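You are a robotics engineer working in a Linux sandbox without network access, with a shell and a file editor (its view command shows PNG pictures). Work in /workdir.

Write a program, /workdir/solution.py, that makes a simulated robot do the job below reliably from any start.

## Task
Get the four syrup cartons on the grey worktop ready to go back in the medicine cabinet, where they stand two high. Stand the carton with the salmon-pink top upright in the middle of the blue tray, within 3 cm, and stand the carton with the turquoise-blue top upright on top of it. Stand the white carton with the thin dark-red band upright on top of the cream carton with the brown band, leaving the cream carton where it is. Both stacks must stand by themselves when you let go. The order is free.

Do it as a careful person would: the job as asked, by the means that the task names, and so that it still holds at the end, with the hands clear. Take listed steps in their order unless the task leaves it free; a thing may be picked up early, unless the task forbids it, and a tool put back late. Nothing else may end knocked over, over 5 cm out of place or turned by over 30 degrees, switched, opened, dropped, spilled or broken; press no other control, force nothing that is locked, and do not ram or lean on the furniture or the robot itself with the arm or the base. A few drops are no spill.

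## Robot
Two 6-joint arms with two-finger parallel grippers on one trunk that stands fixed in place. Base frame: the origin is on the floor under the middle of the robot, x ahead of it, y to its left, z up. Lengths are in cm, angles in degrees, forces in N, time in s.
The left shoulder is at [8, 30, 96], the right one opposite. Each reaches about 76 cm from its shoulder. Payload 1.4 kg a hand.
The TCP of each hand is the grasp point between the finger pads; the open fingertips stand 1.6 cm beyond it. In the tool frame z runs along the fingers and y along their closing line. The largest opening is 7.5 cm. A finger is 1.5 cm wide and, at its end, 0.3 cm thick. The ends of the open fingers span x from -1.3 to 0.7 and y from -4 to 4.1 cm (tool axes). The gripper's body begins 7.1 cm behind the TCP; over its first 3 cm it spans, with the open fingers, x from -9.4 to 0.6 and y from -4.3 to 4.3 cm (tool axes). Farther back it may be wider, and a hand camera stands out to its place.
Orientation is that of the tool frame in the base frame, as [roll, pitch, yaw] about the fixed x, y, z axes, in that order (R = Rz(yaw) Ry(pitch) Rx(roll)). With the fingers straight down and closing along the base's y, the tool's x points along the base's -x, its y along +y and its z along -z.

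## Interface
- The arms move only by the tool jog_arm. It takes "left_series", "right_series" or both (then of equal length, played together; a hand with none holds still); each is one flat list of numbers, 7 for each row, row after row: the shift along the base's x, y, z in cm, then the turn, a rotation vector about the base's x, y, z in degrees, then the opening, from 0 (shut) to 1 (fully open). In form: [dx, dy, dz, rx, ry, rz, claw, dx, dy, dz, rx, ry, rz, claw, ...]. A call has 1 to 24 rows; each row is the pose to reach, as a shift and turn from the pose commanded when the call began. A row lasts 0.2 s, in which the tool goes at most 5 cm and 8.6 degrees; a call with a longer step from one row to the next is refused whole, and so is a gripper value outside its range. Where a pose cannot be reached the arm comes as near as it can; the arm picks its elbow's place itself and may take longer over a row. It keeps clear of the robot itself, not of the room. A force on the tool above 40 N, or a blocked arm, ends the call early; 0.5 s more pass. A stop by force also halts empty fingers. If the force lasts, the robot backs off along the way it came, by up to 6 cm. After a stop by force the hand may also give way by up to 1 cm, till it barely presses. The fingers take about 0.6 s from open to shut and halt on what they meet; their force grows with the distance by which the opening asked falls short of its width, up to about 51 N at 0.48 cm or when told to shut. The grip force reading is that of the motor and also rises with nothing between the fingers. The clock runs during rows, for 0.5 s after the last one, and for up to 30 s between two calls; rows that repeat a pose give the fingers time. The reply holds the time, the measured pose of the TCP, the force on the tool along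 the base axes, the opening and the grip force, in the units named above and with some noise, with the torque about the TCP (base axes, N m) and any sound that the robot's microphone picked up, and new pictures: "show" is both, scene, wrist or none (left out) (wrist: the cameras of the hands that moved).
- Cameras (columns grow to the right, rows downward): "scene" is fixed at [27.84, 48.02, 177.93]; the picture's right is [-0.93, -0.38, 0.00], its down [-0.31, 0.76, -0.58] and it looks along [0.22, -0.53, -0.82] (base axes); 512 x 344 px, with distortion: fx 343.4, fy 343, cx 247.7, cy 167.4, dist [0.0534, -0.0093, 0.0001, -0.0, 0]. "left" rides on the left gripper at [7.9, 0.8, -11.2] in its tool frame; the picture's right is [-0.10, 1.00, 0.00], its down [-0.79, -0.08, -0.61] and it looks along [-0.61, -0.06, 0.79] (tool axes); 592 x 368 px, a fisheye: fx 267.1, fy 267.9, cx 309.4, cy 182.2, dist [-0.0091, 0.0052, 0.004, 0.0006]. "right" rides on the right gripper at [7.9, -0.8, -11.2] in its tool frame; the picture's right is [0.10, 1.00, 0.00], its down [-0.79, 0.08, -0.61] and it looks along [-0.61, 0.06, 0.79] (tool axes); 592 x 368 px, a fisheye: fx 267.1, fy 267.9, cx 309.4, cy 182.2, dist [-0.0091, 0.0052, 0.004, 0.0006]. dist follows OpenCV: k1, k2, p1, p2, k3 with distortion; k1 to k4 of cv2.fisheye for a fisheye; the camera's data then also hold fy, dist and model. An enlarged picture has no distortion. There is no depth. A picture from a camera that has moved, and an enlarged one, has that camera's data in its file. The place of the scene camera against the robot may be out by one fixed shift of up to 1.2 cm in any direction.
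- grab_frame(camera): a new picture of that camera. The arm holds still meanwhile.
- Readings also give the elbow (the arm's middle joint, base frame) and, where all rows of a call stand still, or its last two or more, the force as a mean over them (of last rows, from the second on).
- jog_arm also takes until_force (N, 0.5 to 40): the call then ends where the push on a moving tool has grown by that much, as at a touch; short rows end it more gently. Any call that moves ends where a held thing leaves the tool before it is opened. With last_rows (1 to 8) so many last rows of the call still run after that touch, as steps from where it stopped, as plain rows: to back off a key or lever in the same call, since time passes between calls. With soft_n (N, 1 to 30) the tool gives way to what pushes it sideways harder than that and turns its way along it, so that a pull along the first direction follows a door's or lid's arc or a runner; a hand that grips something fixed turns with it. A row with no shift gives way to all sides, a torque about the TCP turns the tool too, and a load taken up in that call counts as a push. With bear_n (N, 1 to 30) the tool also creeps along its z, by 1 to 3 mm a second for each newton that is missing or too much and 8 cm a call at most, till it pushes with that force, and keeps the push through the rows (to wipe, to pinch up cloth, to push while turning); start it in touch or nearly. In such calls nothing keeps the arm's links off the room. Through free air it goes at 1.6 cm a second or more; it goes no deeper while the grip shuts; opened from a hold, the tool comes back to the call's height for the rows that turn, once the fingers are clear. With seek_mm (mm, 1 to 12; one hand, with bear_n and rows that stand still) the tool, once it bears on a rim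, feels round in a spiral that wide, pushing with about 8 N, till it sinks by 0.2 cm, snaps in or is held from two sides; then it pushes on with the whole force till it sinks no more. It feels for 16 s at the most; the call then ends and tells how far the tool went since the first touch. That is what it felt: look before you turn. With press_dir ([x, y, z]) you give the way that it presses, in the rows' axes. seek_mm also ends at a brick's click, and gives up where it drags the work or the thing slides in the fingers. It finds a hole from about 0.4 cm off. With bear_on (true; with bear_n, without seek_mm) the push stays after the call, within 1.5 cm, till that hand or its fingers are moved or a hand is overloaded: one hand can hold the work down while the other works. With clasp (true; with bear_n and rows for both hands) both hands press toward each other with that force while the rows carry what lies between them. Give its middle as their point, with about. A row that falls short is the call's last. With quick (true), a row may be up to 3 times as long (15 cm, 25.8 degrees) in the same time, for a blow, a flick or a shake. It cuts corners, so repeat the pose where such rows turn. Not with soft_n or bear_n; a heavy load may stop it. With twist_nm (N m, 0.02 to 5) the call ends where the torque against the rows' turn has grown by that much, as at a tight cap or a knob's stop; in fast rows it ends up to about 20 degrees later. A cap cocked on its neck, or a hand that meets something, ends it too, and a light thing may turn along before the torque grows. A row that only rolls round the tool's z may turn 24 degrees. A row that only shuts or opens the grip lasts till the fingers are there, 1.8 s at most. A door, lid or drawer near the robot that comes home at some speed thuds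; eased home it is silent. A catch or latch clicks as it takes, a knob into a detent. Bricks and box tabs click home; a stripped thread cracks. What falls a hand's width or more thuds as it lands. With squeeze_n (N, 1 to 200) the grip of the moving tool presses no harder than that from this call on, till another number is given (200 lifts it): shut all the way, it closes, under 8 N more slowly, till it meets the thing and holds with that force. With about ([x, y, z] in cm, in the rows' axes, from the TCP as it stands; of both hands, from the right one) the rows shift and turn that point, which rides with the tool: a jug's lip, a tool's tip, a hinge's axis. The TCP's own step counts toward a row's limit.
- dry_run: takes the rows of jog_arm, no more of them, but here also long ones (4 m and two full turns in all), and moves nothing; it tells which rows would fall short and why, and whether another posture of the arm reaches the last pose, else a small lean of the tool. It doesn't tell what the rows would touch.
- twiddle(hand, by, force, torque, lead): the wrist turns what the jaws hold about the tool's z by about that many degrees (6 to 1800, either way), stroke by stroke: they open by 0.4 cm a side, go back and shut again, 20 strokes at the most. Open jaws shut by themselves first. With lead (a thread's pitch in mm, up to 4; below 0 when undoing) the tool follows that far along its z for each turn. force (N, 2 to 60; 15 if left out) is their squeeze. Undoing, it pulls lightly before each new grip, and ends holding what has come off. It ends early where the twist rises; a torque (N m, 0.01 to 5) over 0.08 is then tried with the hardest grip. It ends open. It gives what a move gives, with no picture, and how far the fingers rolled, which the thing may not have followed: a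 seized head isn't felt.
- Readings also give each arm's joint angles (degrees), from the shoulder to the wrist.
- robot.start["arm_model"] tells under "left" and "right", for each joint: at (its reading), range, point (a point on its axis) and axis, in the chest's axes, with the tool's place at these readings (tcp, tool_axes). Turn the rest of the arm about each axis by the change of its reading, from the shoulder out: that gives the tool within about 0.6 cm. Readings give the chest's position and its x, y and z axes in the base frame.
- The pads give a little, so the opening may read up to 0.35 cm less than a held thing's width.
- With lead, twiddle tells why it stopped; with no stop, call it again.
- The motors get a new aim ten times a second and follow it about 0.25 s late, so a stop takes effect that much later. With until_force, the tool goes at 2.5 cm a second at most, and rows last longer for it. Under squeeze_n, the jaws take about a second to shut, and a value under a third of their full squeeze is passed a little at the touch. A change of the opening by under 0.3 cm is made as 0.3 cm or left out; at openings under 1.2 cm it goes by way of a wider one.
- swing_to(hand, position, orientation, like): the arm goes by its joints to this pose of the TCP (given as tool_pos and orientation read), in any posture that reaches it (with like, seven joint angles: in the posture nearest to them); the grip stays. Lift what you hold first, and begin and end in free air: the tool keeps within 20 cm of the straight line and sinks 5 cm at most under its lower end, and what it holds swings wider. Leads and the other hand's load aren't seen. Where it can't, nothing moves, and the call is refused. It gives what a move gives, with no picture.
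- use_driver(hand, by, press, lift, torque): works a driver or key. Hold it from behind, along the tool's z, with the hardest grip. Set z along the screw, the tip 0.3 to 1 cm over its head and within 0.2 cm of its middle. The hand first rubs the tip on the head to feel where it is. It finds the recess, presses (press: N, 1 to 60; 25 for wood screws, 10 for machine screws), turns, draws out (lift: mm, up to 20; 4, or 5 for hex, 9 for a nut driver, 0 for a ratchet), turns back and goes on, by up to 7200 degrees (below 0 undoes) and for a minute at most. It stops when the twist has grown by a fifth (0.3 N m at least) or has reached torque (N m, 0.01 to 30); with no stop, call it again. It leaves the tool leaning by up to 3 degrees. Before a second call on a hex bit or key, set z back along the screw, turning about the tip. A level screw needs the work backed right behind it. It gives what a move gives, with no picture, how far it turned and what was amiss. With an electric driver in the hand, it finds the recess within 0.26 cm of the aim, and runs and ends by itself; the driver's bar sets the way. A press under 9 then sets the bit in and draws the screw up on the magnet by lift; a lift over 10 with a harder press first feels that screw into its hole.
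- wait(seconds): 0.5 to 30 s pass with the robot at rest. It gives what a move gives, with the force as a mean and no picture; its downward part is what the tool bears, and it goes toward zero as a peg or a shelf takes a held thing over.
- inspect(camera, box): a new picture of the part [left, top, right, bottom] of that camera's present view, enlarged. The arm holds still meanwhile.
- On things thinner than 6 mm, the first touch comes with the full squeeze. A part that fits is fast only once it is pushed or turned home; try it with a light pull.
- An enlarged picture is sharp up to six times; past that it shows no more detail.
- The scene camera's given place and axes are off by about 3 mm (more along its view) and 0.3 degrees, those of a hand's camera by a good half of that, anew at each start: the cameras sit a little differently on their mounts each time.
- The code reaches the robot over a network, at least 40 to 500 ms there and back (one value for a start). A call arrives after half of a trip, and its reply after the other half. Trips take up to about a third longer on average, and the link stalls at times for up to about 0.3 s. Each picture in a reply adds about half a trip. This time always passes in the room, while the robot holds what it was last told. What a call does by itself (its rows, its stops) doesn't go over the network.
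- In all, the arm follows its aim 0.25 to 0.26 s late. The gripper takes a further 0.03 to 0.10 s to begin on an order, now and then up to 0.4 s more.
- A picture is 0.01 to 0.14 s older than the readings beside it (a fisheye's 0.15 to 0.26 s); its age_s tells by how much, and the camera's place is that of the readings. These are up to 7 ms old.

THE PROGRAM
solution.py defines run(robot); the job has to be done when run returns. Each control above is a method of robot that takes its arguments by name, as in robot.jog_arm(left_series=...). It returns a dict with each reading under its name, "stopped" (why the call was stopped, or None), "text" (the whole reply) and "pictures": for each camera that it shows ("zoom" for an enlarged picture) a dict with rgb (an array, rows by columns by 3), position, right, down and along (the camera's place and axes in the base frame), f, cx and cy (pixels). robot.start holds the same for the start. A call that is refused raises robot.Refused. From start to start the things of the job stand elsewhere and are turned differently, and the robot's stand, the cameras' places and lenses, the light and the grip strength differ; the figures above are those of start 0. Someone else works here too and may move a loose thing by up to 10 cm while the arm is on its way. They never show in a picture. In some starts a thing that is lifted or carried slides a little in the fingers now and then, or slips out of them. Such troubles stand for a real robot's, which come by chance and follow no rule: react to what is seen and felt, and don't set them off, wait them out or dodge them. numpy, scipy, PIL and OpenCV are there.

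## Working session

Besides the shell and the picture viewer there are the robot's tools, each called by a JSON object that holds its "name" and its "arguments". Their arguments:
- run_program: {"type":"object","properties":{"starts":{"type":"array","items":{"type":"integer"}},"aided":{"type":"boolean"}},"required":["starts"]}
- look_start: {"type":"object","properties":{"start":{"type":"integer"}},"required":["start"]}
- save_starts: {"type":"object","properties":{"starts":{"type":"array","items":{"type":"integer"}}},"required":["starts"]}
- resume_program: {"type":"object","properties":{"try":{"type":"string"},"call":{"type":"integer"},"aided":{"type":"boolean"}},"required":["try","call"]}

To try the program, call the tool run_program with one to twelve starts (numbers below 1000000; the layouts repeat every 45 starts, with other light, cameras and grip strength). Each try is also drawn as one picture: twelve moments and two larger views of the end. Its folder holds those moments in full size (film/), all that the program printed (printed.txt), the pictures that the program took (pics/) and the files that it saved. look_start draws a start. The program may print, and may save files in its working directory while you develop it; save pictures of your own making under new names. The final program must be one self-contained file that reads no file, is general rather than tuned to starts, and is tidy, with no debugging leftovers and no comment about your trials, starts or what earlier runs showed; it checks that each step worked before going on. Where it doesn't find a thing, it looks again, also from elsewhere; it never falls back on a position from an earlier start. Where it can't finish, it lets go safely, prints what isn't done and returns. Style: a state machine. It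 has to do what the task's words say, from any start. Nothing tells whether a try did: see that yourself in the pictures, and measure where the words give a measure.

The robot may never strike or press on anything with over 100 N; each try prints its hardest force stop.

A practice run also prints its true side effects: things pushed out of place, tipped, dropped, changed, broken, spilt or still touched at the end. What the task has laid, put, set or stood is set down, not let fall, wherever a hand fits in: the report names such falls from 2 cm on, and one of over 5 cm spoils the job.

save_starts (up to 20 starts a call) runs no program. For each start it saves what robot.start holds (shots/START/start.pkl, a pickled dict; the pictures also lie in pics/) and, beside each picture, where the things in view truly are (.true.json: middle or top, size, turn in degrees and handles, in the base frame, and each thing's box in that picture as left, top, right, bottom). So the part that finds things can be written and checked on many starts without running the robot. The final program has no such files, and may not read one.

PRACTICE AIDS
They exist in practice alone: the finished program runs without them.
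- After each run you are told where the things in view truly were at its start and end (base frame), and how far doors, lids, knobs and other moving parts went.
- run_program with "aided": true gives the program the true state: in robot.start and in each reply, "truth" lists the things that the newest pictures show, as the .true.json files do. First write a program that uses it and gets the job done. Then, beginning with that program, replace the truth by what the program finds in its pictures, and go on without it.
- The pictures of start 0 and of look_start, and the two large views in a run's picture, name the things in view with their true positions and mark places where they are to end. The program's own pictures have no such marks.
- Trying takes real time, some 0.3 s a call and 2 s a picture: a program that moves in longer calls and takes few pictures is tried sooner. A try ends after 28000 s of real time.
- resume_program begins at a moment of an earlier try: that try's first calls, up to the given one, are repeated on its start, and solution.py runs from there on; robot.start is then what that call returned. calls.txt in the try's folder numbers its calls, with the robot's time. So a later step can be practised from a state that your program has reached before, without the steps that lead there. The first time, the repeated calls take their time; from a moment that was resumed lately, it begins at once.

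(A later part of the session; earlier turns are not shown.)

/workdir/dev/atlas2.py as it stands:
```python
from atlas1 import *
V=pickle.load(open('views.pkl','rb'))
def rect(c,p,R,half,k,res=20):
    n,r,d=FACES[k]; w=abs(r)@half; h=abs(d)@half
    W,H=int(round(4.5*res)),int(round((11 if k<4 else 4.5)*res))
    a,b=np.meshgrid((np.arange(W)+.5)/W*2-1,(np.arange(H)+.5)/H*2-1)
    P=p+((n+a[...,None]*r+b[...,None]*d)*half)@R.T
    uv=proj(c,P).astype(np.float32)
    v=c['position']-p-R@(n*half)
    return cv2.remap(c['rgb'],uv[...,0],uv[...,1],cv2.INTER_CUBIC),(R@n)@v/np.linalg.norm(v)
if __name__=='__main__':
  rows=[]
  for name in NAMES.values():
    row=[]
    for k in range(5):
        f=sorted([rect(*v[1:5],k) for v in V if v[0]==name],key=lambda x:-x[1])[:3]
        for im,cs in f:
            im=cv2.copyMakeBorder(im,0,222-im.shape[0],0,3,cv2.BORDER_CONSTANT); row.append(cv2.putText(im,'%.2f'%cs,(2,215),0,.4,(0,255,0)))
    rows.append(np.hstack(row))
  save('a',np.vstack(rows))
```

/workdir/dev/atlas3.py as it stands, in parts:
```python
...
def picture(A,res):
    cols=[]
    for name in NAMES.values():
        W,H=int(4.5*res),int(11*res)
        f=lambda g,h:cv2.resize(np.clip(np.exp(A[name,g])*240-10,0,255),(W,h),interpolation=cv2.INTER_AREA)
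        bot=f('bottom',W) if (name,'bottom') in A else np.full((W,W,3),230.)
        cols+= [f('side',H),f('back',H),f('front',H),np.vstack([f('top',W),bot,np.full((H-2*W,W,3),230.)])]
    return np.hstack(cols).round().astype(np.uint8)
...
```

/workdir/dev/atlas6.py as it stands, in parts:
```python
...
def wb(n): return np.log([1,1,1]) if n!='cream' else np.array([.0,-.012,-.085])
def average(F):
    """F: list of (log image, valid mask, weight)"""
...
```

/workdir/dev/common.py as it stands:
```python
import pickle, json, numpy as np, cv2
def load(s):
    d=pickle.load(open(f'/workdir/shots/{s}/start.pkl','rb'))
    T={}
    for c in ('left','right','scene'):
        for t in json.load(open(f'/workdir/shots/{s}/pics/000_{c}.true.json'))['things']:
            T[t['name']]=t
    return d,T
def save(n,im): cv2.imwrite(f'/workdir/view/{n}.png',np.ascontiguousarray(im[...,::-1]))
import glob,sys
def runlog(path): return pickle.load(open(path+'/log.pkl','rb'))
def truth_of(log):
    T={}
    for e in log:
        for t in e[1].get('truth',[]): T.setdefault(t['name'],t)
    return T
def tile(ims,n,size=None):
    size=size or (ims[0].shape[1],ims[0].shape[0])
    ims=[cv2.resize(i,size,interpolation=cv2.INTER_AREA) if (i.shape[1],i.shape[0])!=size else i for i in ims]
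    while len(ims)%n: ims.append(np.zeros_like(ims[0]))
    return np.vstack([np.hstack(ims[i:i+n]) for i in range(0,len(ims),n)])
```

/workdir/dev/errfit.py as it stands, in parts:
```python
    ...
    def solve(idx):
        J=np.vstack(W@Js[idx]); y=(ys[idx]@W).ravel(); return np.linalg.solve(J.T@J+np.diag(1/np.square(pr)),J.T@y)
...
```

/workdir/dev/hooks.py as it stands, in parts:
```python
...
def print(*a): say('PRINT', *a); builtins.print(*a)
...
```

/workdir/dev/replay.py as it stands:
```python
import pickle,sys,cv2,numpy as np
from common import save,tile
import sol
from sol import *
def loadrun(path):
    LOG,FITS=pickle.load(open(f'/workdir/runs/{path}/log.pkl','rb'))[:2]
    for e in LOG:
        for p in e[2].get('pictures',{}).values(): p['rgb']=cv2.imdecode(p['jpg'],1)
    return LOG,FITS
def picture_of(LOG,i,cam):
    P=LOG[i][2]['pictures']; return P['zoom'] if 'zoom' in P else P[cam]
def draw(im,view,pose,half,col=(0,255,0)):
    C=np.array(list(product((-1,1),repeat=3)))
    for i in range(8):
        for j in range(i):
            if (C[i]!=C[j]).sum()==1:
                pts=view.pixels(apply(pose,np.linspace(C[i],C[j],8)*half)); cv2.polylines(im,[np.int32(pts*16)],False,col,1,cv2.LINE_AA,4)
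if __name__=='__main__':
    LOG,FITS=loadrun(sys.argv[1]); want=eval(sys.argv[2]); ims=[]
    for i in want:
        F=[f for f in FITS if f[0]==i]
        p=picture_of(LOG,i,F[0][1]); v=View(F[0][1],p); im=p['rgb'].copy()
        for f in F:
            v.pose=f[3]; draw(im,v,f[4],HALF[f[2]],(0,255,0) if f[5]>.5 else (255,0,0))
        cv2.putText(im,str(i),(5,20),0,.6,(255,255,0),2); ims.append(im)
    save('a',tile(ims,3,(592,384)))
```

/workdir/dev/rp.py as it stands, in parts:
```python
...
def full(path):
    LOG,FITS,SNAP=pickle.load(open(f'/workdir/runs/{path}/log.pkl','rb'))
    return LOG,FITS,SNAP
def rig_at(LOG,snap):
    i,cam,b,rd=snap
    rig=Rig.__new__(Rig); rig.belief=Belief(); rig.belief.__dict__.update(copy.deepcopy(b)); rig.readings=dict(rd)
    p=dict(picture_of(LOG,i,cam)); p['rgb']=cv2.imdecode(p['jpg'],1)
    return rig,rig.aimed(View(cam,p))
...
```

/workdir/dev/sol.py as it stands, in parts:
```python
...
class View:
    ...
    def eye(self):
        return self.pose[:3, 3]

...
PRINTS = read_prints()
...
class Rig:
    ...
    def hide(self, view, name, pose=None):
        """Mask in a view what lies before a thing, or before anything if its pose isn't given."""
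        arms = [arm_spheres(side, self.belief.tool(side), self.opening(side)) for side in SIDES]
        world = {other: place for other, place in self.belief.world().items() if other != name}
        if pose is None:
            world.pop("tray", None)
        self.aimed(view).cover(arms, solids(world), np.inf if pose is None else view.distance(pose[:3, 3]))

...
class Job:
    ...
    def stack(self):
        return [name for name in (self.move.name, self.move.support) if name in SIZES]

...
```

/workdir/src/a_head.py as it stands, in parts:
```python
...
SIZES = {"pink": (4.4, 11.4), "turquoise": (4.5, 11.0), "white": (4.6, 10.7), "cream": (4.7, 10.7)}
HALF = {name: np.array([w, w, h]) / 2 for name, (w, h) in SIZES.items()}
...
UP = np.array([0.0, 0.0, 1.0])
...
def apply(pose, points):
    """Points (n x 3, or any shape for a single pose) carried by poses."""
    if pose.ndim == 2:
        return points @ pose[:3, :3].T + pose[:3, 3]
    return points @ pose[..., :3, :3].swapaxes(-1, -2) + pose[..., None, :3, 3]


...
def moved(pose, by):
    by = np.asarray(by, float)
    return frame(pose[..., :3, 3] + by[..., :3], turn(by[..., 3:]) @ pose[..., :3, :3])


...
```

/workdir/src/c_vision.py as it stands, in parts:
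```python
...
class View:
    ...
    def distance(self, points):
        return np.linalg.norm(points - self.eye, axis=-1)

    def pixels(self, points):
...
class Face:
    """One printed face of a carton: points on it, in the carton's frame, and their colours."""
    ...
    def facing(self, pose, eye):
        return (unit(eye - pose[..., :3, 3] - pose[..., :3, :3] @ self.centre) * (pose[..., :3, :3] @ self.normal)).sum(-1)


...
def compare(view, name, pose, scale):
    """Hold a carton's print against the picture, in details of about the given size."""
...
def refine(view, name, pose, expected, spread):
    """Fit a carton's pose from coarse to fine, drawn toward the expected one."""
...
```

{"name": "run_program", "arguments": {"starts": [7,33,27,42,37,21,18,44,14,40,17,32], "aided": true}}

```text
start 7: the program ran to its end; ended at 25 s after 18 calls; force stops 0; side effects: none; picture: runs/010_start7/film.png
truly, at the start (base frame, cm): vitamin C syrup carton middle [51.3, -20.1, 92.7], turned -38.0 degrees; blue stock tray top [75.3, -12.1, 87.3], turned -169.0 degrees; multivitamin carton middle [45.0, -30.0, 92.5], turned 128.0 degrees; allergy syrup carton middle [55.6, 19.8, 92.3], turned -104.0 degrees; cough syrup carton middle [53.2, -1.3, 92.3], turned 172.0 degrees; top supply chest drawer middle [54.2, -5.0, 74.4], slid to 0.0 (shut 0.0, open 44.5); second supply chest drawer middle [54.2, -5.0, 60.9], slid to 0.0 (shut 0.0, open 44.5)
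truly, at the end (base frame, cm): vitamin C syrup carton middle [51.3, -20.1, 92.7], turned -38.0 degrees; blue stock tray top [75.3, -12.1, 87.3], turned -169.0 degrees; multivitamin carton middle [45.0, -30.0, 92.5], turned 128.0 degrees; allergy syrup carton middle [55.6, 19.8, 92.3], turned -104.0 degrees; cough syrup carton middle [53.2, -1.3, 92.3], turned 172.0 degrees
truly, parts that move: top supply chest drawer slides from 0 (shut) to 445 (open) mm: 0 at the start, 0 to 0 on the way, 0 at the end; second supply chest drawer slides from 0 (shut) to 445 (open) mm: 0 at the start, 0 to 0 on the way, 0 at the end

start 33: the program ran to its end; ended at 20 s after 18 calls; force stops 0; side effects: none; picture: runs/010_start33/film.png
truly, at the start (base frame, cm): vitamin C syrup carton middle [55.1, -1.4, 92.7], turned -47.0 degrees; blue stock tray top [81.1, -11.5, 87.3], turned 163.0 degrees; multivitamin carton middle [56.0, -17.9, 92.5], turned 24.0 degrees; allergy syrup carton middle [49.5, 15.6, 92.3], turned 69.0 degrees; cough syrup carton middle [45.2, -1.2, 92.3], turned -116.0 degrees; top supply chest drawer middle [64.2, -5.0, 74.4], slid to 0.0 (shut 0.0, open 44.5); second supply chest drawer middle [64.2, -5.0, 60.9], slid to 0.0 (shut 0.0, open 44.5)
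truly, at the end (base frame, cm): vitamin C syrup carton middle [55.1, -1.4, 92.7], turned -47.0 degrees; blue stock tray top [81.1, -11.5, 87.3], turned 163.0 degrees; multivitamin carton middle [56.0, -17.9, 92.5], turned 24.0 degrees; allergy syrup carton middle [49.5, 15.6, 92.3], turned 69.0 degrees; cough syrup carton middle [45.2, -1.2, 92.3], turned -116.0 degrees
truly, parts that move: top supply chest drawer slides from 0 (shut) to 445 (open) mm: 0 at the start, 0 to 0 on the way, 0 at the end; second supply chest drawer slides from 0 (shut) to 445 (open) mm: 0 at the start, 0 to 0 on the way, 0 at the end

start 27: the program ran to its end; ended at 22 s after 19 calls; force stops 0; side effects: none; picture: runs/010_start27/film.png
truly, at the start (base frame, cm): vitamin C syrup carton middle [46.1, -8.0, 92.7], turned 152.0 degrees; blue stock tray top [65.5, 5.1, 87.3], turned 173.0 degrees; multivitamin carton middle [45.4, -20.1, 92.5], turned -143.0 degrees; allergy syrup carton middle [46.0, 17.4, 92.3], turned -134.0 degrees; cough syrup carton middle [44.5, 4.5, 92.3], turned -92.0 degrees; blue stock tray middle [65.5, 5.1, 89.5], turned 173.0 degrees; top supply chest drawer middle [64.2, -5.0, 74.4], slid to 0.0 (shut 0.0, open 44.5); second supply chest drawer middle [64.2, -5.0, 60.9], slid to 0.0 (shut 0.0, open 44.5)
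truly, at the end (base frame, cm): vitamin C syrup carton middle [46.1, -8.0, 92.7], turned 152.0 degrees; blue stock tray top [65.5, 5.1, 87.3], turned 173.0 degrees; multivitamin carton middle [45.4, -20.1, 92.5], turned -143.0 degrees; allergy syrup carton middle [46.0, 17.4, 92.3], turned -134.0 degrees; cough syrup carton middle [44.5, 4.5, 92.3], turned -92.0 degrees
truly, parts that move: top supply chest drawer slides from 0 (shut) to 445 (open) mm: 0 at the start, 0 to 0 on the way, 0 at the end; second supply chest drawer slides from 0 (shut) to 445 (open) mm: 0 at the start, 0 to 0 on the way, 0 at the end

start 42: the program ran to its end; ended at 24 s after 18 calls; force stops 0; side effects: none; picture: runs/010_start42/film.png
truly, at the start (base frame, cm): vitamin C syrup carton middle [39.5, -16.2, 92.7], turned -130.0 degrees; blue stock tray top [76.5, -8.3, 87.3], turned -99.0 degrees; multivitamin carton middle [54.3, -27.4, 92.5], turned 29.0 degrees; allergy syrup carton middle [45.5, 15.7, 92.3], turned 173.0 degrees; cough syrup carton middle [48.8, -3.8, 92.3], turned -137.0 degrees; top supply chest drawer middle [59.2, -10.0, 74.4], slid to 0.0 (shut 0.0, open 44.5); second supply chest drawer middle [59.2, -10.0, 60.9], slid to 0.0 (shut 0.0, open 44.5)
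truly, at the end (base frame, cm): vitamin C syrup carton middle [39.5, -16.2, 92.7], turned -130.0 degrees; blue stock tray top [76.5, -8.3, 87.3], turned -99.0 degrees; multivitamin carton middle [54.3, -27.4, 92.5], turned 29.0 degrees; allergy syrup carton middle [45.5, 15.7, 92.3], turned 173.0 degrees; cough syrup carton middle [48.8, -3.8, 92.3], turned -137.0 degrees
truly, parts that move: top supply chest drawer slides from 0 (shut) to 445 (open) mm: 0 at the start, 0 to 0 on the way, 0 at the end; second supply chest drawer slides from 0 (shut) to 445 (open) mm: 0 at the start, 0 to 0 on the way, 0 at the end

start 37: the program ran to its end; ended at 24 s after 19 calls; force stops 0; side effects: none; picture: runs/010_start37/film.png
truly, at the start (base frame, cm): vitamin C syrup carton middle [44.0, -8.7, 92.7], turned 126.0 degrees; blue stock tray top [78.5, -8.6, 87.3], turned 148.0 degrees; multivitamin carton middle [47.7, -29.3, 92.5], turned 158.0 degrees; allergy syrup carton middle [64.7, 17.7, 92.3], turned -110.0 degrees; cough syrup carton middle [44.9, 9.5, 92.3], turned 74.0 degrees; top supply chest drawer middle [64.2, -5.0, 74.4], slid to 0.0 (shut 0.0, open 44.5)
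truly, at the end (base frame, cm): vitamin C syrup carton middle [44.0, -8.7, 92.7], turned 126.0 degrees; blue stock tray top [78.5, -8.6, 87.3], turned 148.0 degrees; multivitamin carton middle [47.7, -29.3, 92.5], turned 158.0 degrees; allergy syrup carton middle [64.7, 17.7, 92.3], turned -110.0 degrees; cough syrup carton middle [44.9, 9.5, 92.3], turned 74.0 degrees
truly, parts that move: top supply chest drawer slides from 0 (shut) to 445 (open) mm: 0 at the start, 0 to 0 on the way, 0 at the end

start 21: the program ran to its end; ended at 23 s after 19 calls; force stops 0; side effects: none; picture: runs/010_start21/film.png
truly, at the start (base frame, cm): vitamin C syrup carton middle [53.3, -12.3, 92.7], turned 9.0 degrees; blue stock tray top [77.1, -12.6, 87.3], turned 91.0 degrees; multivitamin carton middle [60.7, -30.8, 92.5], turned -54.0 degrees; allergy syrup carton middle [61.2, 18.3, 92.3], turned 161.0 degrees; cough syrup carton middle [52.1, -3.5, 92.3], turned -148.0 degrees; top supply chest drawer middle [69.2, -5.0, 74.4], slid to 0.0 (shut 0.0, open 44.5); blue stock tray middle [77.1, -12.6, 89.5], turned 91.0 degrees
truly, at the end (base frame, cm): vitamin C syrup carton middle [53.3, -12.3, 92.7], turned 9.0 degrees; blue stock tray top [77.1, -12.6, 87.3], turned 91.0 degrees; multivitamin carton middle [60.7, -30.8, 92.5], turned -54.0 degrees; allergy syrup carton middle [61.2, 18.3, 92.3], turned 161.0 degrees; cough syrup carton middle [52.1, -3.5, 92.3], turned -148.0 degrees
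truly, parts that move: top supply chest drawer slides from 0 (shut) to 445 (open) mm: 0 at the start, 0 to 0 on the way, 0 at the end

start 18: the program ran to its end; ended at 28 s after 33 calls; force stops 0; side effects: none; picture: runs/010_start18/film.png
truly, at the start (base frame, cm): vitamin C syrup carton middle [49.3, -18.0, 92.7], turned 126.0 degrees; blue stock tray top [80.4, -10.0, 87.3], turned 180.0 degrees; multivitamin carton middle [75.2, -29.8, 92.5], turned 87.0 degrees; allergy syrup carton middle [51.6, -1.8, 92.3], turned 16.0 degrees; cough syrup carton middle [62.8, 2.3, 92.3], turned -139.0 degrees; top supply chest drawer middle [59.2, -10.0, 74.4], slid to 0.0 (shut 0.0, open 44.5); second supply chest drawer middle [59.2, -10.0, 60.9], slid to 0.0 (shut 0.0, open 44.5)
truly, at the end (base frame, cm): vitamin C syrup carton middle [49.3, -18.0, 92.7], turned 126.0 degrees; blue stock tray top [80.4, -10.0, 87.3], turned 180.0 degrees; multivitamin carton middle [75.2, -29.8, 92.5], turned 87.0 degrees; allergy syrup carton middle [51.6, -1.8, 92.3], turned 16.0 degrees; cough syrup carton middle [62.8, 2.3, 92.3], turned -139.0 degrees
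truly, parts that move: top supply chest drawer slides from 0 (shut) to 445 (open) mm: 0 at the start, 0 to 0 on the way, 0 at the end; second supply chest drawer slides from 0 (shut) to 445 (open) mm: 0 at the start, 0 to 0 on the way, 0 at the end
Setback: not found: turquoise

start 44: the program ran to its end; ended at 26 s after 19 calls; force stops 0; side effects: none; picture: runs/010_start44/film.png
truly, at the start (base frame, cm): vitamin C syrup carton middle [47.8, -16.0, 92.7], turned -159.0 degrees; blue stock tray top [75.4, -7.5, 87.3], turned -90.0 degrees; multivitamin carton middle [45.0, -22.9, 92.5], turned 177.0 degrees; allergy syrup carton middle [56.3, 12.7, 92.3], turned -93.0 degrees; cough syrup carton middle [45.9, -1.2, 92.3], turned 38.0 degrees; top supply chest drawer middle [64.2, -10.0, 74.4], slid to 0.0 (shut 0.0, open 44.5)
truly, at the end (base frame, cm): vitamin C syrup carton middle [47.8, -16.0, 92.7], turned -159.0 degrees; blue stock tray top [75.4, -7.5, 87.3], turned -90.0 degrees; multivitamin carton middle [45.0, -22.9, 92.5], turned 177.0 degrees; allergy syrup carton middle [56.3, 12.7, 92.3], turned -93.0 degrees; cough syrup carton middle [45.9, -1.2, 92.3], turned 38.0 degrees
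truly, parts that move: top supply chest drawer slides from 0 (shut) to 445 (open) mm: 0 at the start, 0 to 0 on the way, 0 at the end

start 14: the program ran to its end; ended at 25 s after 21 calls; force stops 0; side effects: none; picture: runs/010_start14/film.png
truly, at the start (base frame, cm): vitamin C syrup carton middle [52.8, -31.9, 92.7], turned -140.0 degrees; blue stock tray top [71.0, -15.1, 87.3], turned 17.0 degrees; multivitamin carton middle [44.4, -27.0, 92.5], turned 178.0 degrees; allergy syrup carton middle [52.2, 12.9, 92.3], turned -43.0 degrees; cough syrup carton middle [49.5, -13.4, 92.3], turned -25.0 degrees; blue stock tray middle [71.0, -15.1, 89.5], turned 17.0 degrees; top supply chest drawer middle [64.2, -5.0, 74.4], slid to 0.0 (shut 0.0, open 44.5)
truly, at the end (base frame, cm): vitamin C syrup carton middle [52.8, -31.9, 92.7], turned -140.0 degrees; blue stock tray top [71.0, -15.1, 87.3], turned 17.0 degrees; multivitamin carton middle [44.4, -27.0, 92.5], turned 178.0 degrees; allergy syrup carton middle [52.2, 12.9, 92.3], turned -43.0 degrees; cough syrup carton middle [49.5, -13.4, 92.3], turned -25.0 degrees
truly, parts that move: top supply chest drawer slides from 0 (shut) to 445 (open) mm: 0 at the start, 0 to 0 on the way, 0 at the end

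start 40: the program ran to its end; ended at 16 s after 15 calls; force stops 0; side effects: none; picture: runs/010_start40/film.png
truly, at the start (base frame, cm): vitamin C syrup carton middle [45.4, -20.9, 92.7], turned 119.0 degrees; blue stock tray top [69.5, -33.6, 87.3], turned -45.0 degrees; multivitamin carton middle [35.2, -49.2, 92.5], turned -166.0 degrees; allergy syrup carton middle [49.8, 1.0, 92.3], turned 8.0 degrees; cough syrup carton middle [39.0, -31.1, 92.3], turned 43.0 degrees
truly, at the end (base frame, cm): vitamin C syrup carton middle [45.4, -20.9, 92.7], turned 119.0 degrees; blue stock tray top [69.5, -33.6, 87.3], turned -45.0 degrees; multivitamin carton middle [35.2, -49.2, 92.5], turned -166.0 degrees; allergy syrup carton middle [49.8, 1.0, 92.3], turned 8.0 degrees; cough syrup carton middle [39.0, -31.1, 92.3], turned 43.0 degrees

start 17: the program ran to its end; ended at 20 s after 19 calls; force stops 0; side effects: none; picture: runs/010_start17/film.png
truly, at the start (base frame, cm): vitamin C syrup carton middle [51.9, -3.2, 92.7], turned 14.0 degrees; blue stock tray top [75.0, -6.4, 87.3], turned 31.0 degrees; multivitamin carton middle [54.2, -25.1, 92.5], turned 21.0 degrees; allergy syrup carton middle [48.7, 19.5, 92.3], turned -87.0 degrees; cough syrup carton middle [50.5, 6.3, 92.3], turned -3.0 degrees; top supply chest drawer middle [69.2, -5.0, 74.4], slid to 0.0 (shut 0.0, open 44.5); blue stock tray middle [75.0, -6.4, 89.5], turned 31.0 degrees
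truly, at the end (base frame, cm): vitamin C syrup carton middle [51.9, -3.2, 92.7], turned 14.0 degrees; blue stock tray top [75.0, -6.4, 87.3], turned 31.0 degrees; multivitamin carton middle [54.2, -25.1, 92.5], turned 21.0 degrees; allergy syrup carton middle [48.7, 19.5, 92.3], turned -87.0 degrees; cough syrup carton middle [50.5, 6.3, 92.3], turned -3.0 degrees
truly, parts that move: top supply chest drawer slides from 0 (shut) to 445 (open) mm: 0 at the start, 0 to 0 on the way, 0 at the end

start 32: the program ran to its end; ended at 24 s after 18 calls; force stops 0; side effects: none; picture: runs/010_start32/film.png
truly, at the start (base frame, cm): vitamin C syrup carton middle [42.2, -9.4, 92.7], turned 178.0 degrees; blue stock tray top [67.1, -7.1, 87.3], turned 130.0 degrees; multivitamin carton middle [40.2, -26.5, 92.5], turned -159.0 degrees; allergy syrup carton middle [41.6, 17.0, 92.3], turned 79.0 degrees; cough syrup carton middle [40.2, 10.6, 92.3], turned -179.0 degrees; top supply chest drawer middle [59.2, -5.0, 74.4], slid to 0.0 (shut 0.0, open 44.5); blue stock tray middle [67.1, -7.1, 89.5], turned 130.0 degrees
truly, at the end (base frame, cm): vitamin C syrup carton middle [42.2, -9.4, 92.7], turned 178.0 degrees; blue stock tray top [67.1, -7.1, 87.3], turned 130.0 degrees; multivitamin carton middle [40.2, -26.5, 92.5], turned -159.0 degrees; allergy syrup carton middle [41.6, 17.0, 92.3], turned 79.0 degrees; cough syrup carton middle [40.2, 10.6, 92.3], turned -179.0 degrees
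truly, parts that move: top supply chest drawer slides from 0 (shut) to 445 (open) mm: 0 at the start, 0 to 0 on the way, 0 at the end
```

```bash
cd /workdir/dev; cat > atlas7.py <<'E'
from rp import *
import glob,os
RES=30; M=.8
GROUP={0:'side',2:'side',1:'back',3:'front'}
def gather():
    G={}
    for path in sorted(glob.glob('../runs/010_*')):
        L,F,S=full(os.path.basename(path))
        for s in S:
            if s[1]=='scene' or L[s[0]][0]!='inspect': continue
            rig,v=rig_at(L,s)
            for n in SIZES:
                fs=[f for f in F if f[0]==s[0] and f[2]==n]
                if not fs: continue
                f=max(fs,key=lambda f:f[5])
                if f[5]<.4: continue
                pose=v.pose@np.linalg.inv(f[3])@f[4]; rig.hide(v,n,pose)
                for k in range(4):
                    fc=PRINTS[n][k]; cs=fc.facing(pose,v.eye); res=cs*v.picture['f']/v.distance(pose[:3,3])
                    if cs<.5 or res<10: continue
                    W,H=int((4.5+2*M)*RES),int((11+2*M)*RES)
                    a,b=np.meshgrid(((np.arange(W)+.5)/RES-M)/4.5-.5,((np.arange(H)+.5)/RES-M)/11-.5)
                    uv=v.pixels(apply(pose,fc.centre+np.stack([a,b],-1)*fc.size@[fc.right,fc.down]))
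                    im=cv2.remap(v.picture['rgb'],uv,None,cv2.INTER_CUBIC); fr=cv2.remap(v.free,uv,None,cv2.INTER_NEAREST)>0
                    inner=(np.abs(a)<.5)&(np.abs(b)<.5)
                    if fr[inner].mean()>.97: G.setdefault((n,GROUP[k]),[]).append((res,im,fr,k,path))
    for k in G: G[k].sort(key=lambda x:-x[0])
    return G
if __name__=='__main__':
    G=gather(); pickle.dump(G,open('faces7.pkl','wb')); print({k:[round(float(x[0])) for x in v] for k,v in G.items()})
    save('a',np.vstack([np.hstack([G[n,g][i][1] for g in ('side','back','front') for i in range(3)]) for n in SIZES]))
E
python atlas7.py
```

```text
{('turquoise', 'front'): [13, 10], ('cream', 'side'): [18, 17, 17, 16, 14, 14, 14, 13, 13, 12, 12, 11, 11, 11, 11, 11, 10, 10, 10, 10], ('white', 'side'): [17, 16, 15, 14, 12, 12, 12, 11, 10, 10, 10], ('pink', 'side'): [15, 15, 14, 14, 14, 13, 13, 12, 12, 12, 11, 11, 11, 11, 10], ('white', 'front'): [18, 16, 14, 12], ('cream', 'front'): [16, 16, 15, 14, 14, 14, 14, 13, 12, 11, 11, 10, 10], ('turquoise', 'back'): [12, 11, 10, 10], ('turquoise', 'side'): [17, 17], ('white', 'back'): [18, 18, 15, 13, 12, 11, 11, 11, 10, 10], ('pink', 'back'): [17, 16, 13, 13], ('pink', 'front'): [15, 12, 12, 11, 10, 10], ('cream', 'back'): [14, 12, 12, 12, 11, 11]}Traceback (most recent call last):
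  File "/workdir/dev/atlas7.py", line 31, in <module>
    save('a',np.vstack([np.hstack([G[n,g][i][1] for g in ('side','back','front') for i in range(3)]) for n in SIZES]))
                                   ~~~~~~^^^
IndexError: list index out of range
```

View /workdir/view/a.png

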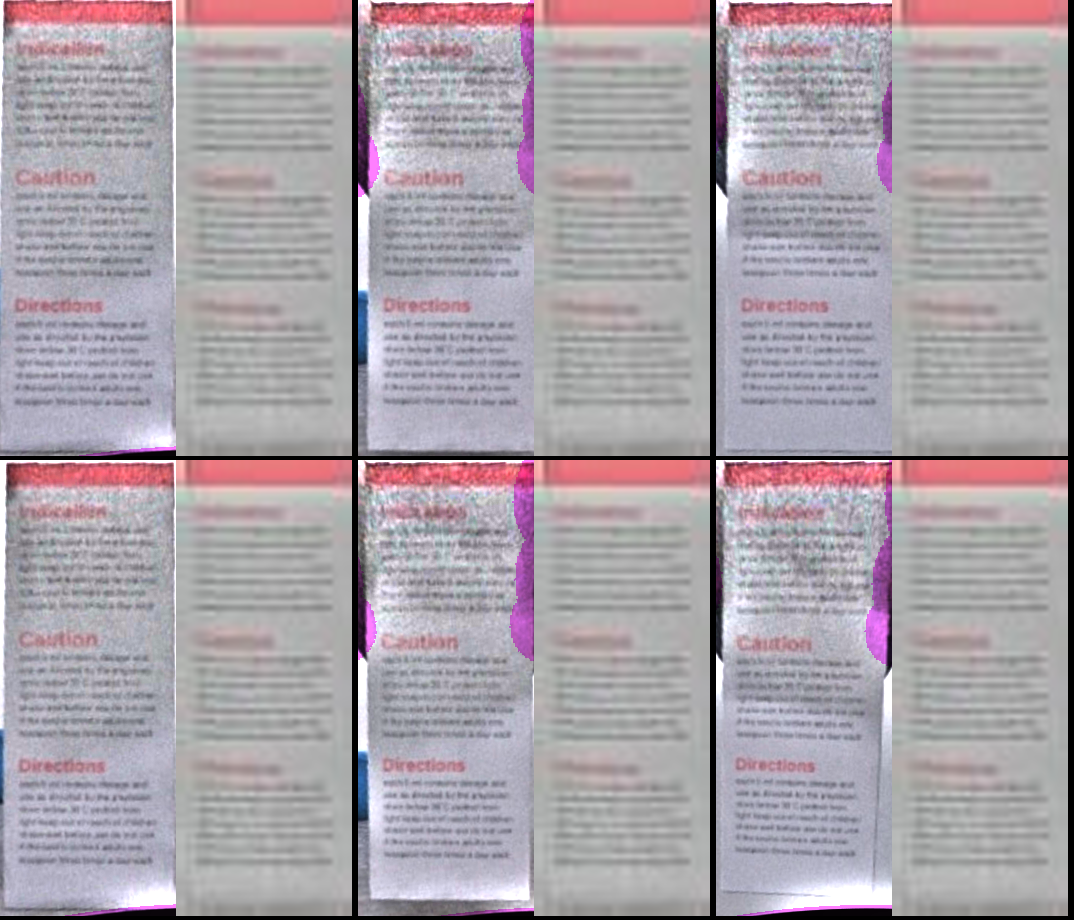

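```bash
cd /workdir/dev; sed -i 's/if f\[5\]<.4: continue/if f[5]<.25: continue/; s/>.97: G/>.9: G/; s/G\[n,g\]\[i\]\[1\] for g/G[n,g][i%len(G[n,g])][1] for g/' atlas7.py; python atlas7.py; grep -h -A8 'inspect.*left\|inspect.*right' ../runs/010_start33/log.txt | cut -c1-120 | tail -24
```

```text
{('pink', 'front'): [18, 15, 12, 12, 11, 10, 10, 10], ('turquoise', 'front'): [13, 10], ('cream', 'side'): [18, 17, 17, 16, 14, 14, 14, 14, 13, 13, 13, 12, 12, 11, 11, 11, 11, 11, 10, 10, 10, 10], ('white', 'side'): [18, 17, 16, 15, 14, 12, 12, 12, 11, 10, 10, 10], ('pink', 'side'): [18, 15, 15, 14, 14, 14, 13, 13, 12, 12, 12, 11, 11, 11, 11, 10], ('white', 'front'): [21, 18, 16, 14, 14, 12], ('cream', 'front'): [16, 16, 15, 14, 14, 14, 14, 13, 12, 11, 11, 10, 10], ('turquoise', 'back'): [12, 11, 10, 10], ('cream', 'back'): [14, 13, 12, 12, 12, 11, 11], ('turquoise', 'side'): [17, 17], ('white', 'back'): [18, 18, 16, 15, 13, 12, 11, 11, 11, 10, 10], ('pink', 'back'): [17, 16, 13, 13]}
     left white True q0.83/29 innov[-0.09  0.08  0.05  0.07  0.17 -0.27] sd[0.12 0.09 0.07] T err[0.29 0.04 0.04]
     left cream True q0.84/10 innov[-0.03  0.10  0.06 -0.18  0.02 -0.13] sd[0.09 0.11 0.05] T err[0.26 0.04 0.05]
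  #14 inspect {'camera': 'left', 'box': [137, 3, 291, 99]}
     left cream True q0.88/48 innov[ 0.04  0.02  0.04 -0.35 -0.25 -0.24] sd[0.08 0.10 0.05] T err[0.27 0.04 0.05]
     left pink True q0.69/22 innov[-0.00  0.06  0.04  0.32  0.21 -0.09] sd[0.09 0.10 0.05] T err[0.27 0.04 0.01]
     left turquoise True q0.85/10 innov[ 0.05  0.03  0.05  0.21 -0.14 -0.01] sd[0.11 0.12 0.06] T err[ 0.19 -0.03  0.00]
     left white True q0.75/5 innov[-0.04  0.01  0.00  0.25  0.49 -0.09] sd[0.10 0.08 0.06] T err[0.28 0.04 0.04]
  #15 inspect {'camera': 'right', 'box': [295, 9, 437, 97]}
     right pink True q0.83/38 innov[ 0.04  0.16  0.02 -0.48  0.34 -0.38] sd[0.13 0.13 0.08] T err[0.26 0.09 0.01]
     right cream True q0.88/32 innov[-0.15 -0.04  0.09  0.41 -0.05  0.27] sd[0.11 0.12 0.07] T err[0.25 0.07 0.05]
     right white True q0.84/28 innov[-0.09  0.06  0.07  0.05 -0.04  0.37] sd[0.12 0.13 0.08] T err[0.28 0.04 0.04]
     right turquoise True q0.65/11 innov[-0.00  0.09  0.04  0.03 -0.01 -0.17] sd[0.15 0.11 0.08] T err[ 0.20 -0.02  0.00
  #16 inspect {'camera': 'right', 'box': [222, 0, 365, 88]}
     right turquoise True q0.72/25 innov[ 0.04  0.08  0.01  0.11 -0.04  0.16] sd[0.14 0.09 0.07] T err[ 0.20 -0.01  0.00
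     right pink True q0.85/24 innov[ 0.09  0.11 -0.01 -0.20  0.46  0.05] sd[0.10 0.09 0.06] T err[0.29 0.06 0.01]
  #17 inspect {'camera': 'right', 'box': [372, 33, 496, 111]}
     right cream True q0.87/32 innov[-0.13 -0.06  0.07  0.41 -0.08  0.23] sd[0.08 0.09 0.05] T err[0.27 0.05 0.04]
     right white True q0.84/28 innov[-0.05  0.04  0.06  0.13 -0.10  0.19] sd[0.10 0.11 0.06] T err[0.30 0.04 0.05]
     right pink True q0.80/16 innov[-0.03  0.07  0.03 -0.73  0.15 -0.04] sd[0.08 0.08 0.05] T err[0.27 0.06 0.01]
  #18 inspect {'camera': 'right', 'box': [329, 0, 479, 93]}
     right pink True q0.84/38 innov[ 0.05  0.07 -0.00 -0.45  0.29 -0.31] sd[0.08 0.08 0.05] T err[0.28 0.07 0.01]
     right cream True q0.88/32 innov[-0.09 -0.06  0.06  0.37 -0.12  0.18] sd[0.07 0.08 0.05] T err[0.26 0.05 0.04]
     right white True q0.85/31 innov[-0.03  0.05  0.04  0.21 -0.11  0.40] sd[0.08 0.10 0.05] T err[0.30 0.05 0.05]
END cpu 5 calls 19 {'tray': array([ 81.31, -11.95,  89.50]), 'pink': array([55.37, -1.35, 92.71]), 'turquoise': array([ 
```

View /workdir/view/a.png

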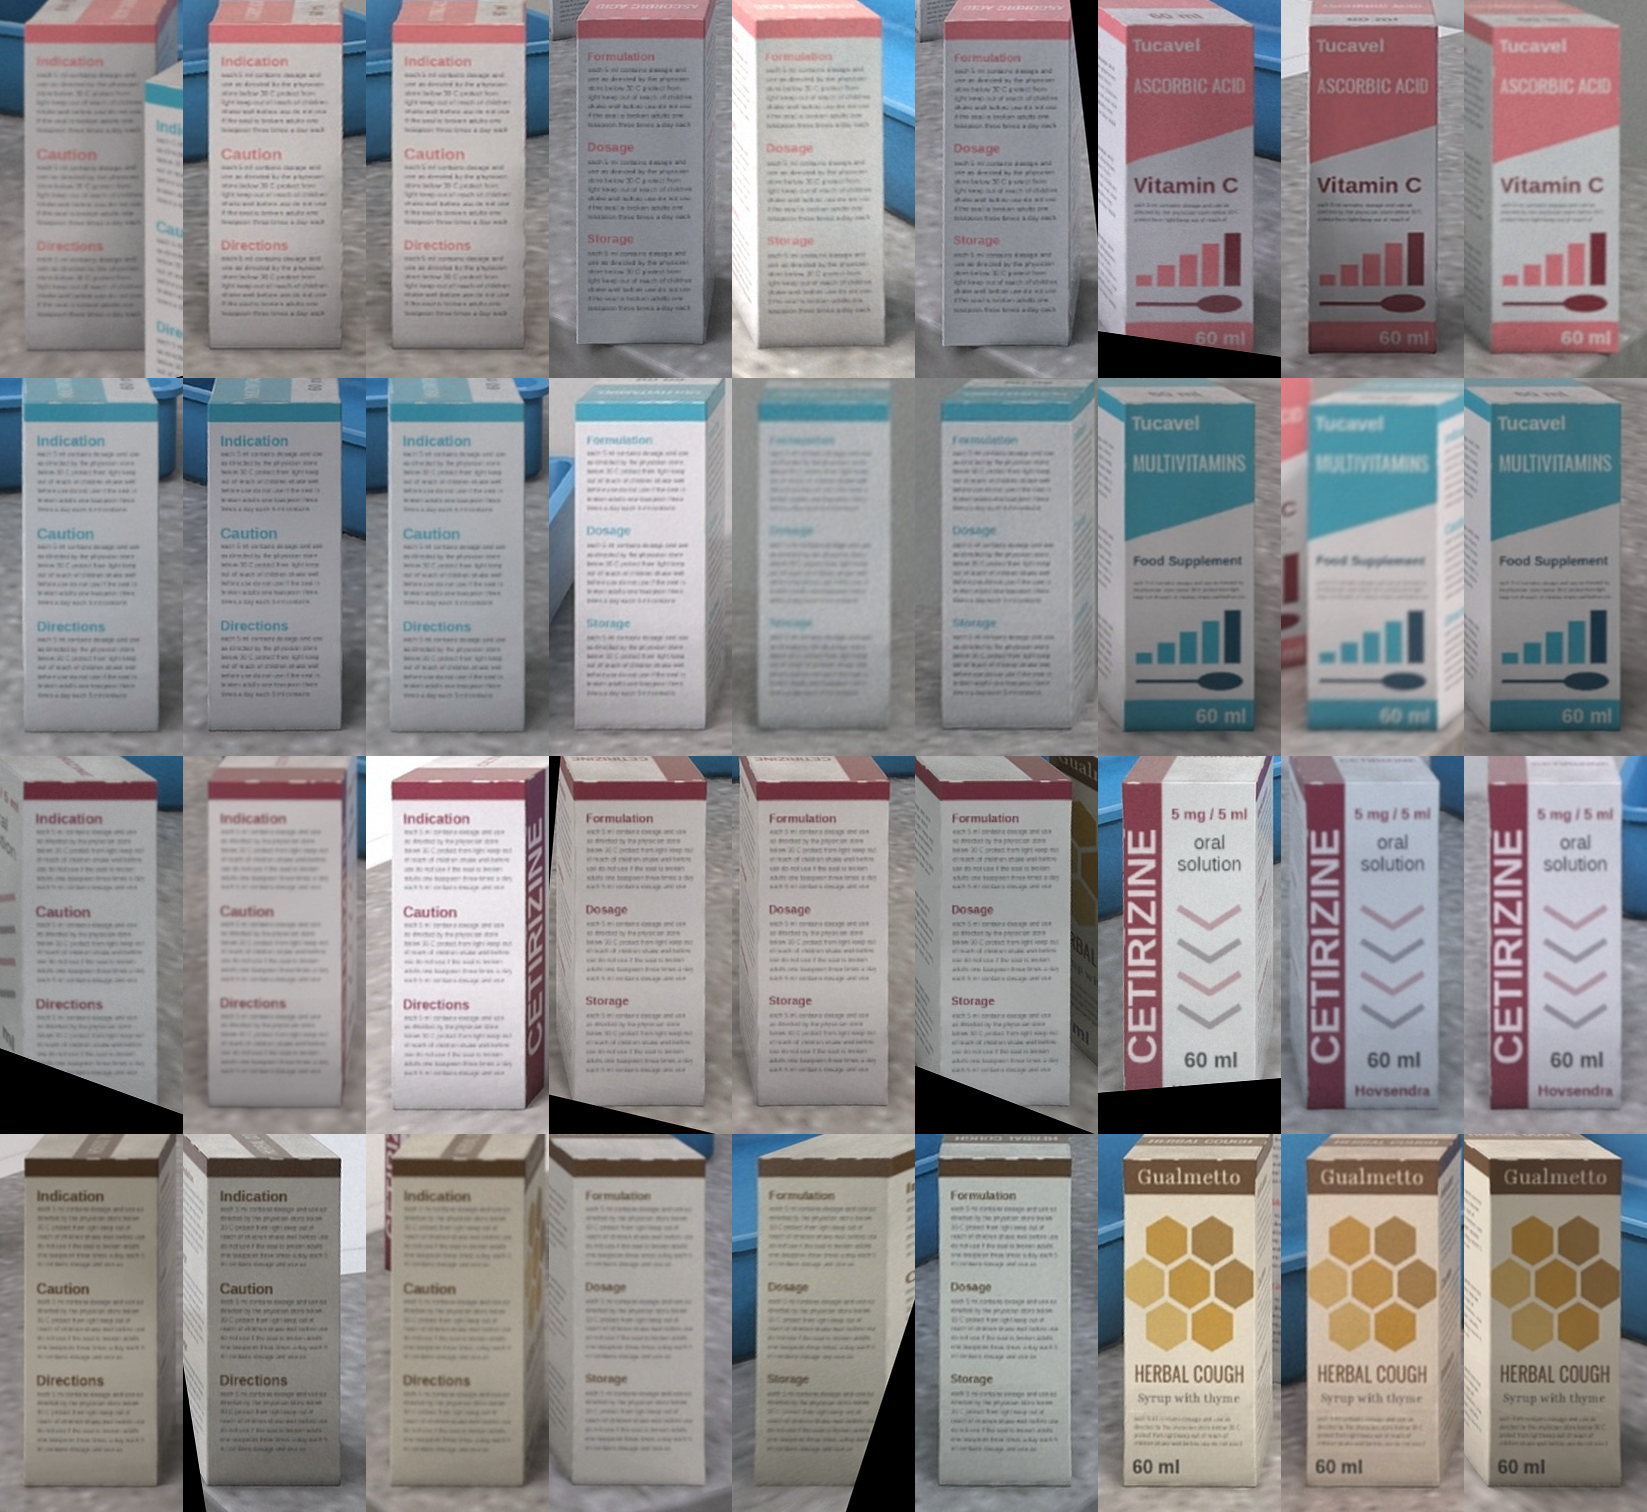

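```bash
cd /workdir/dev; cat > atlas8.py <<'E'
import pickle,cv2,numpy as np
from common import save
from atlas6 import average,wb
from scipy.ndimage import map_coordinates
RES=30; M=.8; m=M*RES; W,H=4.5*RES,11*RES
G=pickle.load(open('faces7.pkl','rb'))
def lg(im): return np.log(im.astype(np.float32)+10)
def band(im,s):
    g=lg(im).mean(2); inner=np.zeros_like(g); inner[int(m+3):int(m+H-3),int(m+3):int(m+W-3)]=1; inner*=im.max(2)>0
    b=lambda x,s:cv2.GaussianBlur(x*inner,(0,0),s)/(cv2.GaussianBlur(inner,(0,0),s)+1e-4)
    return (b(g,s)-b(g,4*s+2))*inner,inner
def corners(im):
    g=cv2.GaussianBlur(lg(im),(0,0),1.); gx=np.linalg.norm(cv2.Sobel(g,-1,1,0),axis=2); gy=np.linalg.norm(cv2.Sobel(g,-1,0,1),axis=2); L=[];S=[]
    bad=cv2.dilate(np.uint8(im.max(2)==0),np.ones((9,9)))>0; gx[bad]=0; gy[bad]=0
    o=np.arange(-7,7.1,.25); A,B=np.meshgrid(o,o); t=np.linspace(.03,.97,60)
    for horiz,c in ((0,m-.5),(0,m+W-.5),(1,m-.5),(1,m+H-.5)):
        along=m-.5+t*(W if horiz else H); across=c+A[...,None]*(1-t)+B[...,None]*t; al=np.broadcast_to(along,across.shape)
        s=np.sqrt(map_coordinates(gy if horiz else gx,[across,al] if horiz else [al,across],order=1)).mean(-1)-.002*np.abs(A-B)
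        k=np.unravel_index(s.argmax(),s.shape); L.append((c+A[k],c+B[k])); S.append(s[k]-np.median(s))
    return np.float32([[L[0][0],L[2][0]],[L[1][0],L[2][1]],[L[1][1],L[3][1]],[L[0][1],L[3][0]]]),np.float32([[S[0],S[2]],[S[1],S[2]],[S[1],S[3]],[S[0],S[3]]])
A={}; old=pickle.load(open('atlas6.pkl','rb')); rows=[]
for (n,g),V in G.items():
    sharp=np.array([band(v[1],.8)[0].std()/band(v[1],4)[0].std()*(v[1].max(2).min()>0 or .8) for v in V]); ref=V[sharp.argmax()][1]; Hs=[];C=[];Wt=[];keep=[]
    for i,v in enumerate(V):
        Hm=np.eye(3,dtype=np.float32)
        try:
            for s in (4,2,1.):
                a,ma=band(ref,s); b,mb=band(v[1],s); cc,Hm=cv2.findTransformECC(a,b,Hm,cv2.MOTION_HOMOGRAPHY,(3,60,1e-5),np.uint8(mb),1)
        except cv2.error: continue
        if cc<.6: continue
        c,w=corners(v[1]); C.append(cv2.perspectiveTransform(c[None],np.linalg.inv(Hm))[0]); Wt.append(w**2); Hs.append(Hm); keep.append(i)
    C=np.array(C); Wt=np.array(Wt); c=np.median(C,0)
    for _ in range(10): w=Wt/(1+((C-c)/1.)**2); c=(C*w).sum(0)/w.sum(0)
    nom=np.float32([[m,m],[m+W,m],[m+W,m+H],[m,m+H]])-.5
    print(n,g,len(keep),'/',len(V),'corner sd',np.median(np.abs(C-c)).round(2),(c-nom).round(1).ravel())
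    box=np.float32([[0,0],[135,0],[135,330],[0,330]])-.5; T=cv2.getPerspectiveTransform(box,np.float32(c)); F=[]
    for i,Hm in zip(keep,Hs):
        wp=lambda x,f:cv2.warpPerspective(x,Hm@T,(135,330),flags=f|cv2.WARP_INVERSE_MAP)
        im=cv2.resize(lg(wp(V[i][1],cv2.INTER_CUBIC)),(90,220),interpolation=cv2.INTER_AREA); fr=cv2.resize(wp(np.uint8(V[i][2]&(V[i][1].max(2)>0)),cv2.INTER_NEAREST),(90,220))>0
        clip=(V[i][1].min(2)>250).mean()
        F.append((im,cv2.erode(np.uint8(fr),np.ones((5,5)))>0,(sharp[i]/sharp.max())**6*(.1 if clip>.05 else 1)))
    T=average(F)+wb(n).astype(np.float32)
    T[:,:2]=T[:,2:3]; T[:,-2:]=T[:,-3:-2]; T[:2]=T[2:3]; T[-2:]=T[-3:-2]
    A[n,g]=T; A[n,'top']=old[n,'top']
pickle.dump(A,open('atlas8.pkl','wb'))
from atlas3 import picture
save('a',np.vstack([picture(A,20),picture(old,20)]))
for q in (50,65,80): print(q,len(cv2.imencode('.webp',picture(A,12)[...,::-1],[cv2.IMWRITE_WEBP_QUALITY,q])[1]),len(cv2.imencode('.jpg',picture(A,12)[...,::-1],[cv2.IMWRITE_JPEG_QUALITY,q,cv2.IMWRITE_JPEG_OPTIMIZE,1])[1]))
E
python atlas8.py; sed -n '/def picture/,$p' atlas3.py | head -14
```

```text
pink front 8 / 8 corner sd 0.44 [ 4.5  1.8 -3.   1.9 -2.9 -0.6  4.3 -0.4]
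turquoise front 2 / 2 corner sd 0.24 [ 3.5  1.7 -2.8  1.7 -3.5 -0.5  3.4 -0.6]
cream side 22 / 22 corner sd 0.63 [ 0.6  1.  -2.   1.5 -2.2 -0.8 -0.5 -1.1]
white side 12 / 12 corner sd 0.44 [ 0.1  2.2 -0.9  2.3 -0.8 -0.3  0.3 -0.4]
pink side 15 / 16 corner sd 0.46 [ 2.2  1.4  0.5  1.6 -0.7 -3.   2.1 -2.7]
white front 6 / 6 corner sd 0.47 [ 2.   4.7 -2.3  3.6 -1.8  0.9  2.6 -0.4]
cream front 13 / 13 corner sd 0.47 [ 2.1  2.1 -2.9  1.8 -1.7  0.2  2.3 -0.5]
turquoise back 4 / 4 corner sd 0.38 [ 1.9  1.7 -3.3  1.9 -2.1 -1.5  2.3 -1.5]
cream back 7 / 7 corner sd 0.29 [ 0.3  1.4 -3.2  1.4 -2.5 -3.4  0.8 -3.4]
turquoise side 2 / 2 corner sd 0.09 [ 0.1  1.6 -0.5  1.5 -0.6 -0.4  0.3  0.5]
white back 11 / 11 corner sd 0.42 [ 2.4  1.  -2.2  1.8 -2.7 -1.   2.9 -1.4]
pink back 4 / 4 corner sd 0.31 [ 5.9 -4.3 -4.8 -4.  -5.3 -8.4  5.2 -6.9]
50 7994 12014
65 9724 14778
80 13328 20148
def picture(A,res):
    cols=[]
    for name in NAMES.values():
        W,H=int(4.5*res),int(11*res)
        f=lambda g,h:cv2.resize(np.clip(np.exp(A[name,g])*240-10,0,255),(W,h),interpolation=cv2.INTER_AREA)
        bot=f('bottom',W) if (name,'bottom') in A else np.full((W,W,3),230.)
        cols+= [f('side',H),f('back',H),f('front',H),np.vstack([f('top',W),bot,np.full((H-2*W,W,3),230.)])]
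    return np.hstack(cols).round().astype(np.uint8)
if __name__=='__main__':
    A=build(pickle.load(open('views.pkl','rb'))); pickle.dump(A,open('atlas.pkl','wb'))
    save('a',picture(A,20)); cv2.imwrite('atlas.jpg',picture(A,8)[...,::-1],[cv2.IMWRITE_JPEG_QUALITY,75,cv2.IMWRITE_JPEG_OPTIMIZE,1])
```

View /workdir/view/a.png

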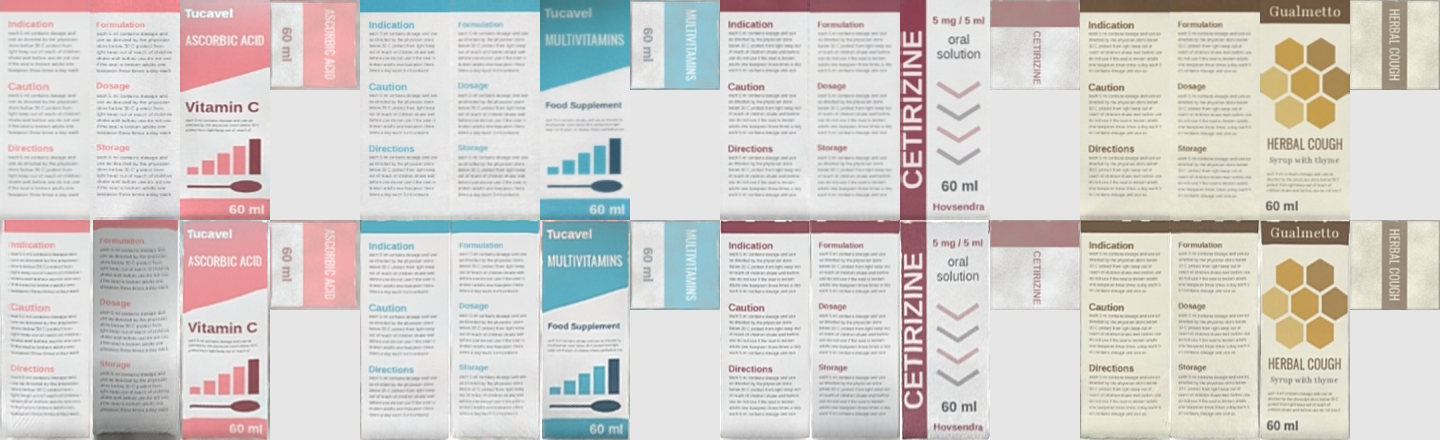

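```bash
cd /workdir/dev; cat > t_dim.py <<'E'
from rp import *
import glob,os,sol
from atlas3 import picture
A=pickle.load(open('atlas8.pkl','rb')); sheet=picture(A,12); sol.TEXELS=12
def prints(name,half):
    side,back,front,top=np.split(np.split(sheet,4,1)[list(SIZES).index(name)],4,1)
    return [Face(half,n,-UP,rgb) for n,rgb in (((1,0,0),side),((0,1,0),back),((-1,0,0),side),((0,-1,0),front))]
V={n:[] for n in SIZES}
for path in sorted(glob.glob('../runs/010_*')):
    L,F,S=full(os.path.basename(path))
    for s in S:
        if L[s[0]][0]!='inspect': continue
        for n in SIZES:
            fs=[f for f in F if f[0]==s[0] and f[2]==n and f[5]>.5 and f[6]>28]
            if not fs: continue
            rig,v=rig_at(L,s); f=fs[0]; pose=v.pose@np.linalg.inv(f[3])@f[4]
            cs=sorted([fc.facing(pose,v.eye) for fc in PRINTS[n][:4]])
            if cs[2]>.45 and cs[2]*v.picture['f']/v.distance(pose[:3,3])>5.5 and len(V[n])<8: rig.hide(v,n,pose); V[n].append((v,pose))
spread=np.diag([1,1,1,5,5,5.])**2
for n in SIZES:
    print(n,len(V[n])); 
    for sy in (.97,1.0):
        row=[]
        for sx in (.92,.94,.96,.98,1.0):
            PRINTS[n]=prints(n,HALF[n]*[sx,sy,1]); q=[]
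            for v,pose in V[n]:
                f=refine(v,n,pose,pose,spread); p=f.pose
                for _ in range(6): f=compare(v,n,p,.07); p=moved(p,np.linalg.solve(f.information+np.linalg.inv(spread),f.slope))
                q.append(f.quality)
            row.append(np.mean(q))
        print(sy,np.round(row,3)*100)
E
python t_dim.py
```

```text
pink 2
0.97 [72.80 79.20 82.90 83.50 81.30]
1.0 [70.50 75.60 79.20 79.70 77.60]
turquoise 2
0.97 [78.70 81.90 84.30 85.50 85.80]
1.0 [81.90 84.40 85.70 86.10 85.60]
white 5
0.97 [70.60 76.30 81.40 84.70 86.00]
1.0 [74.50 81.60 86.20 88.30 88.20]
cream 8
0.97 [69.40 74.40 81.50 84.80 85.70]
1.0 [72.50 79.30 83.70 86.00 85.90]
```

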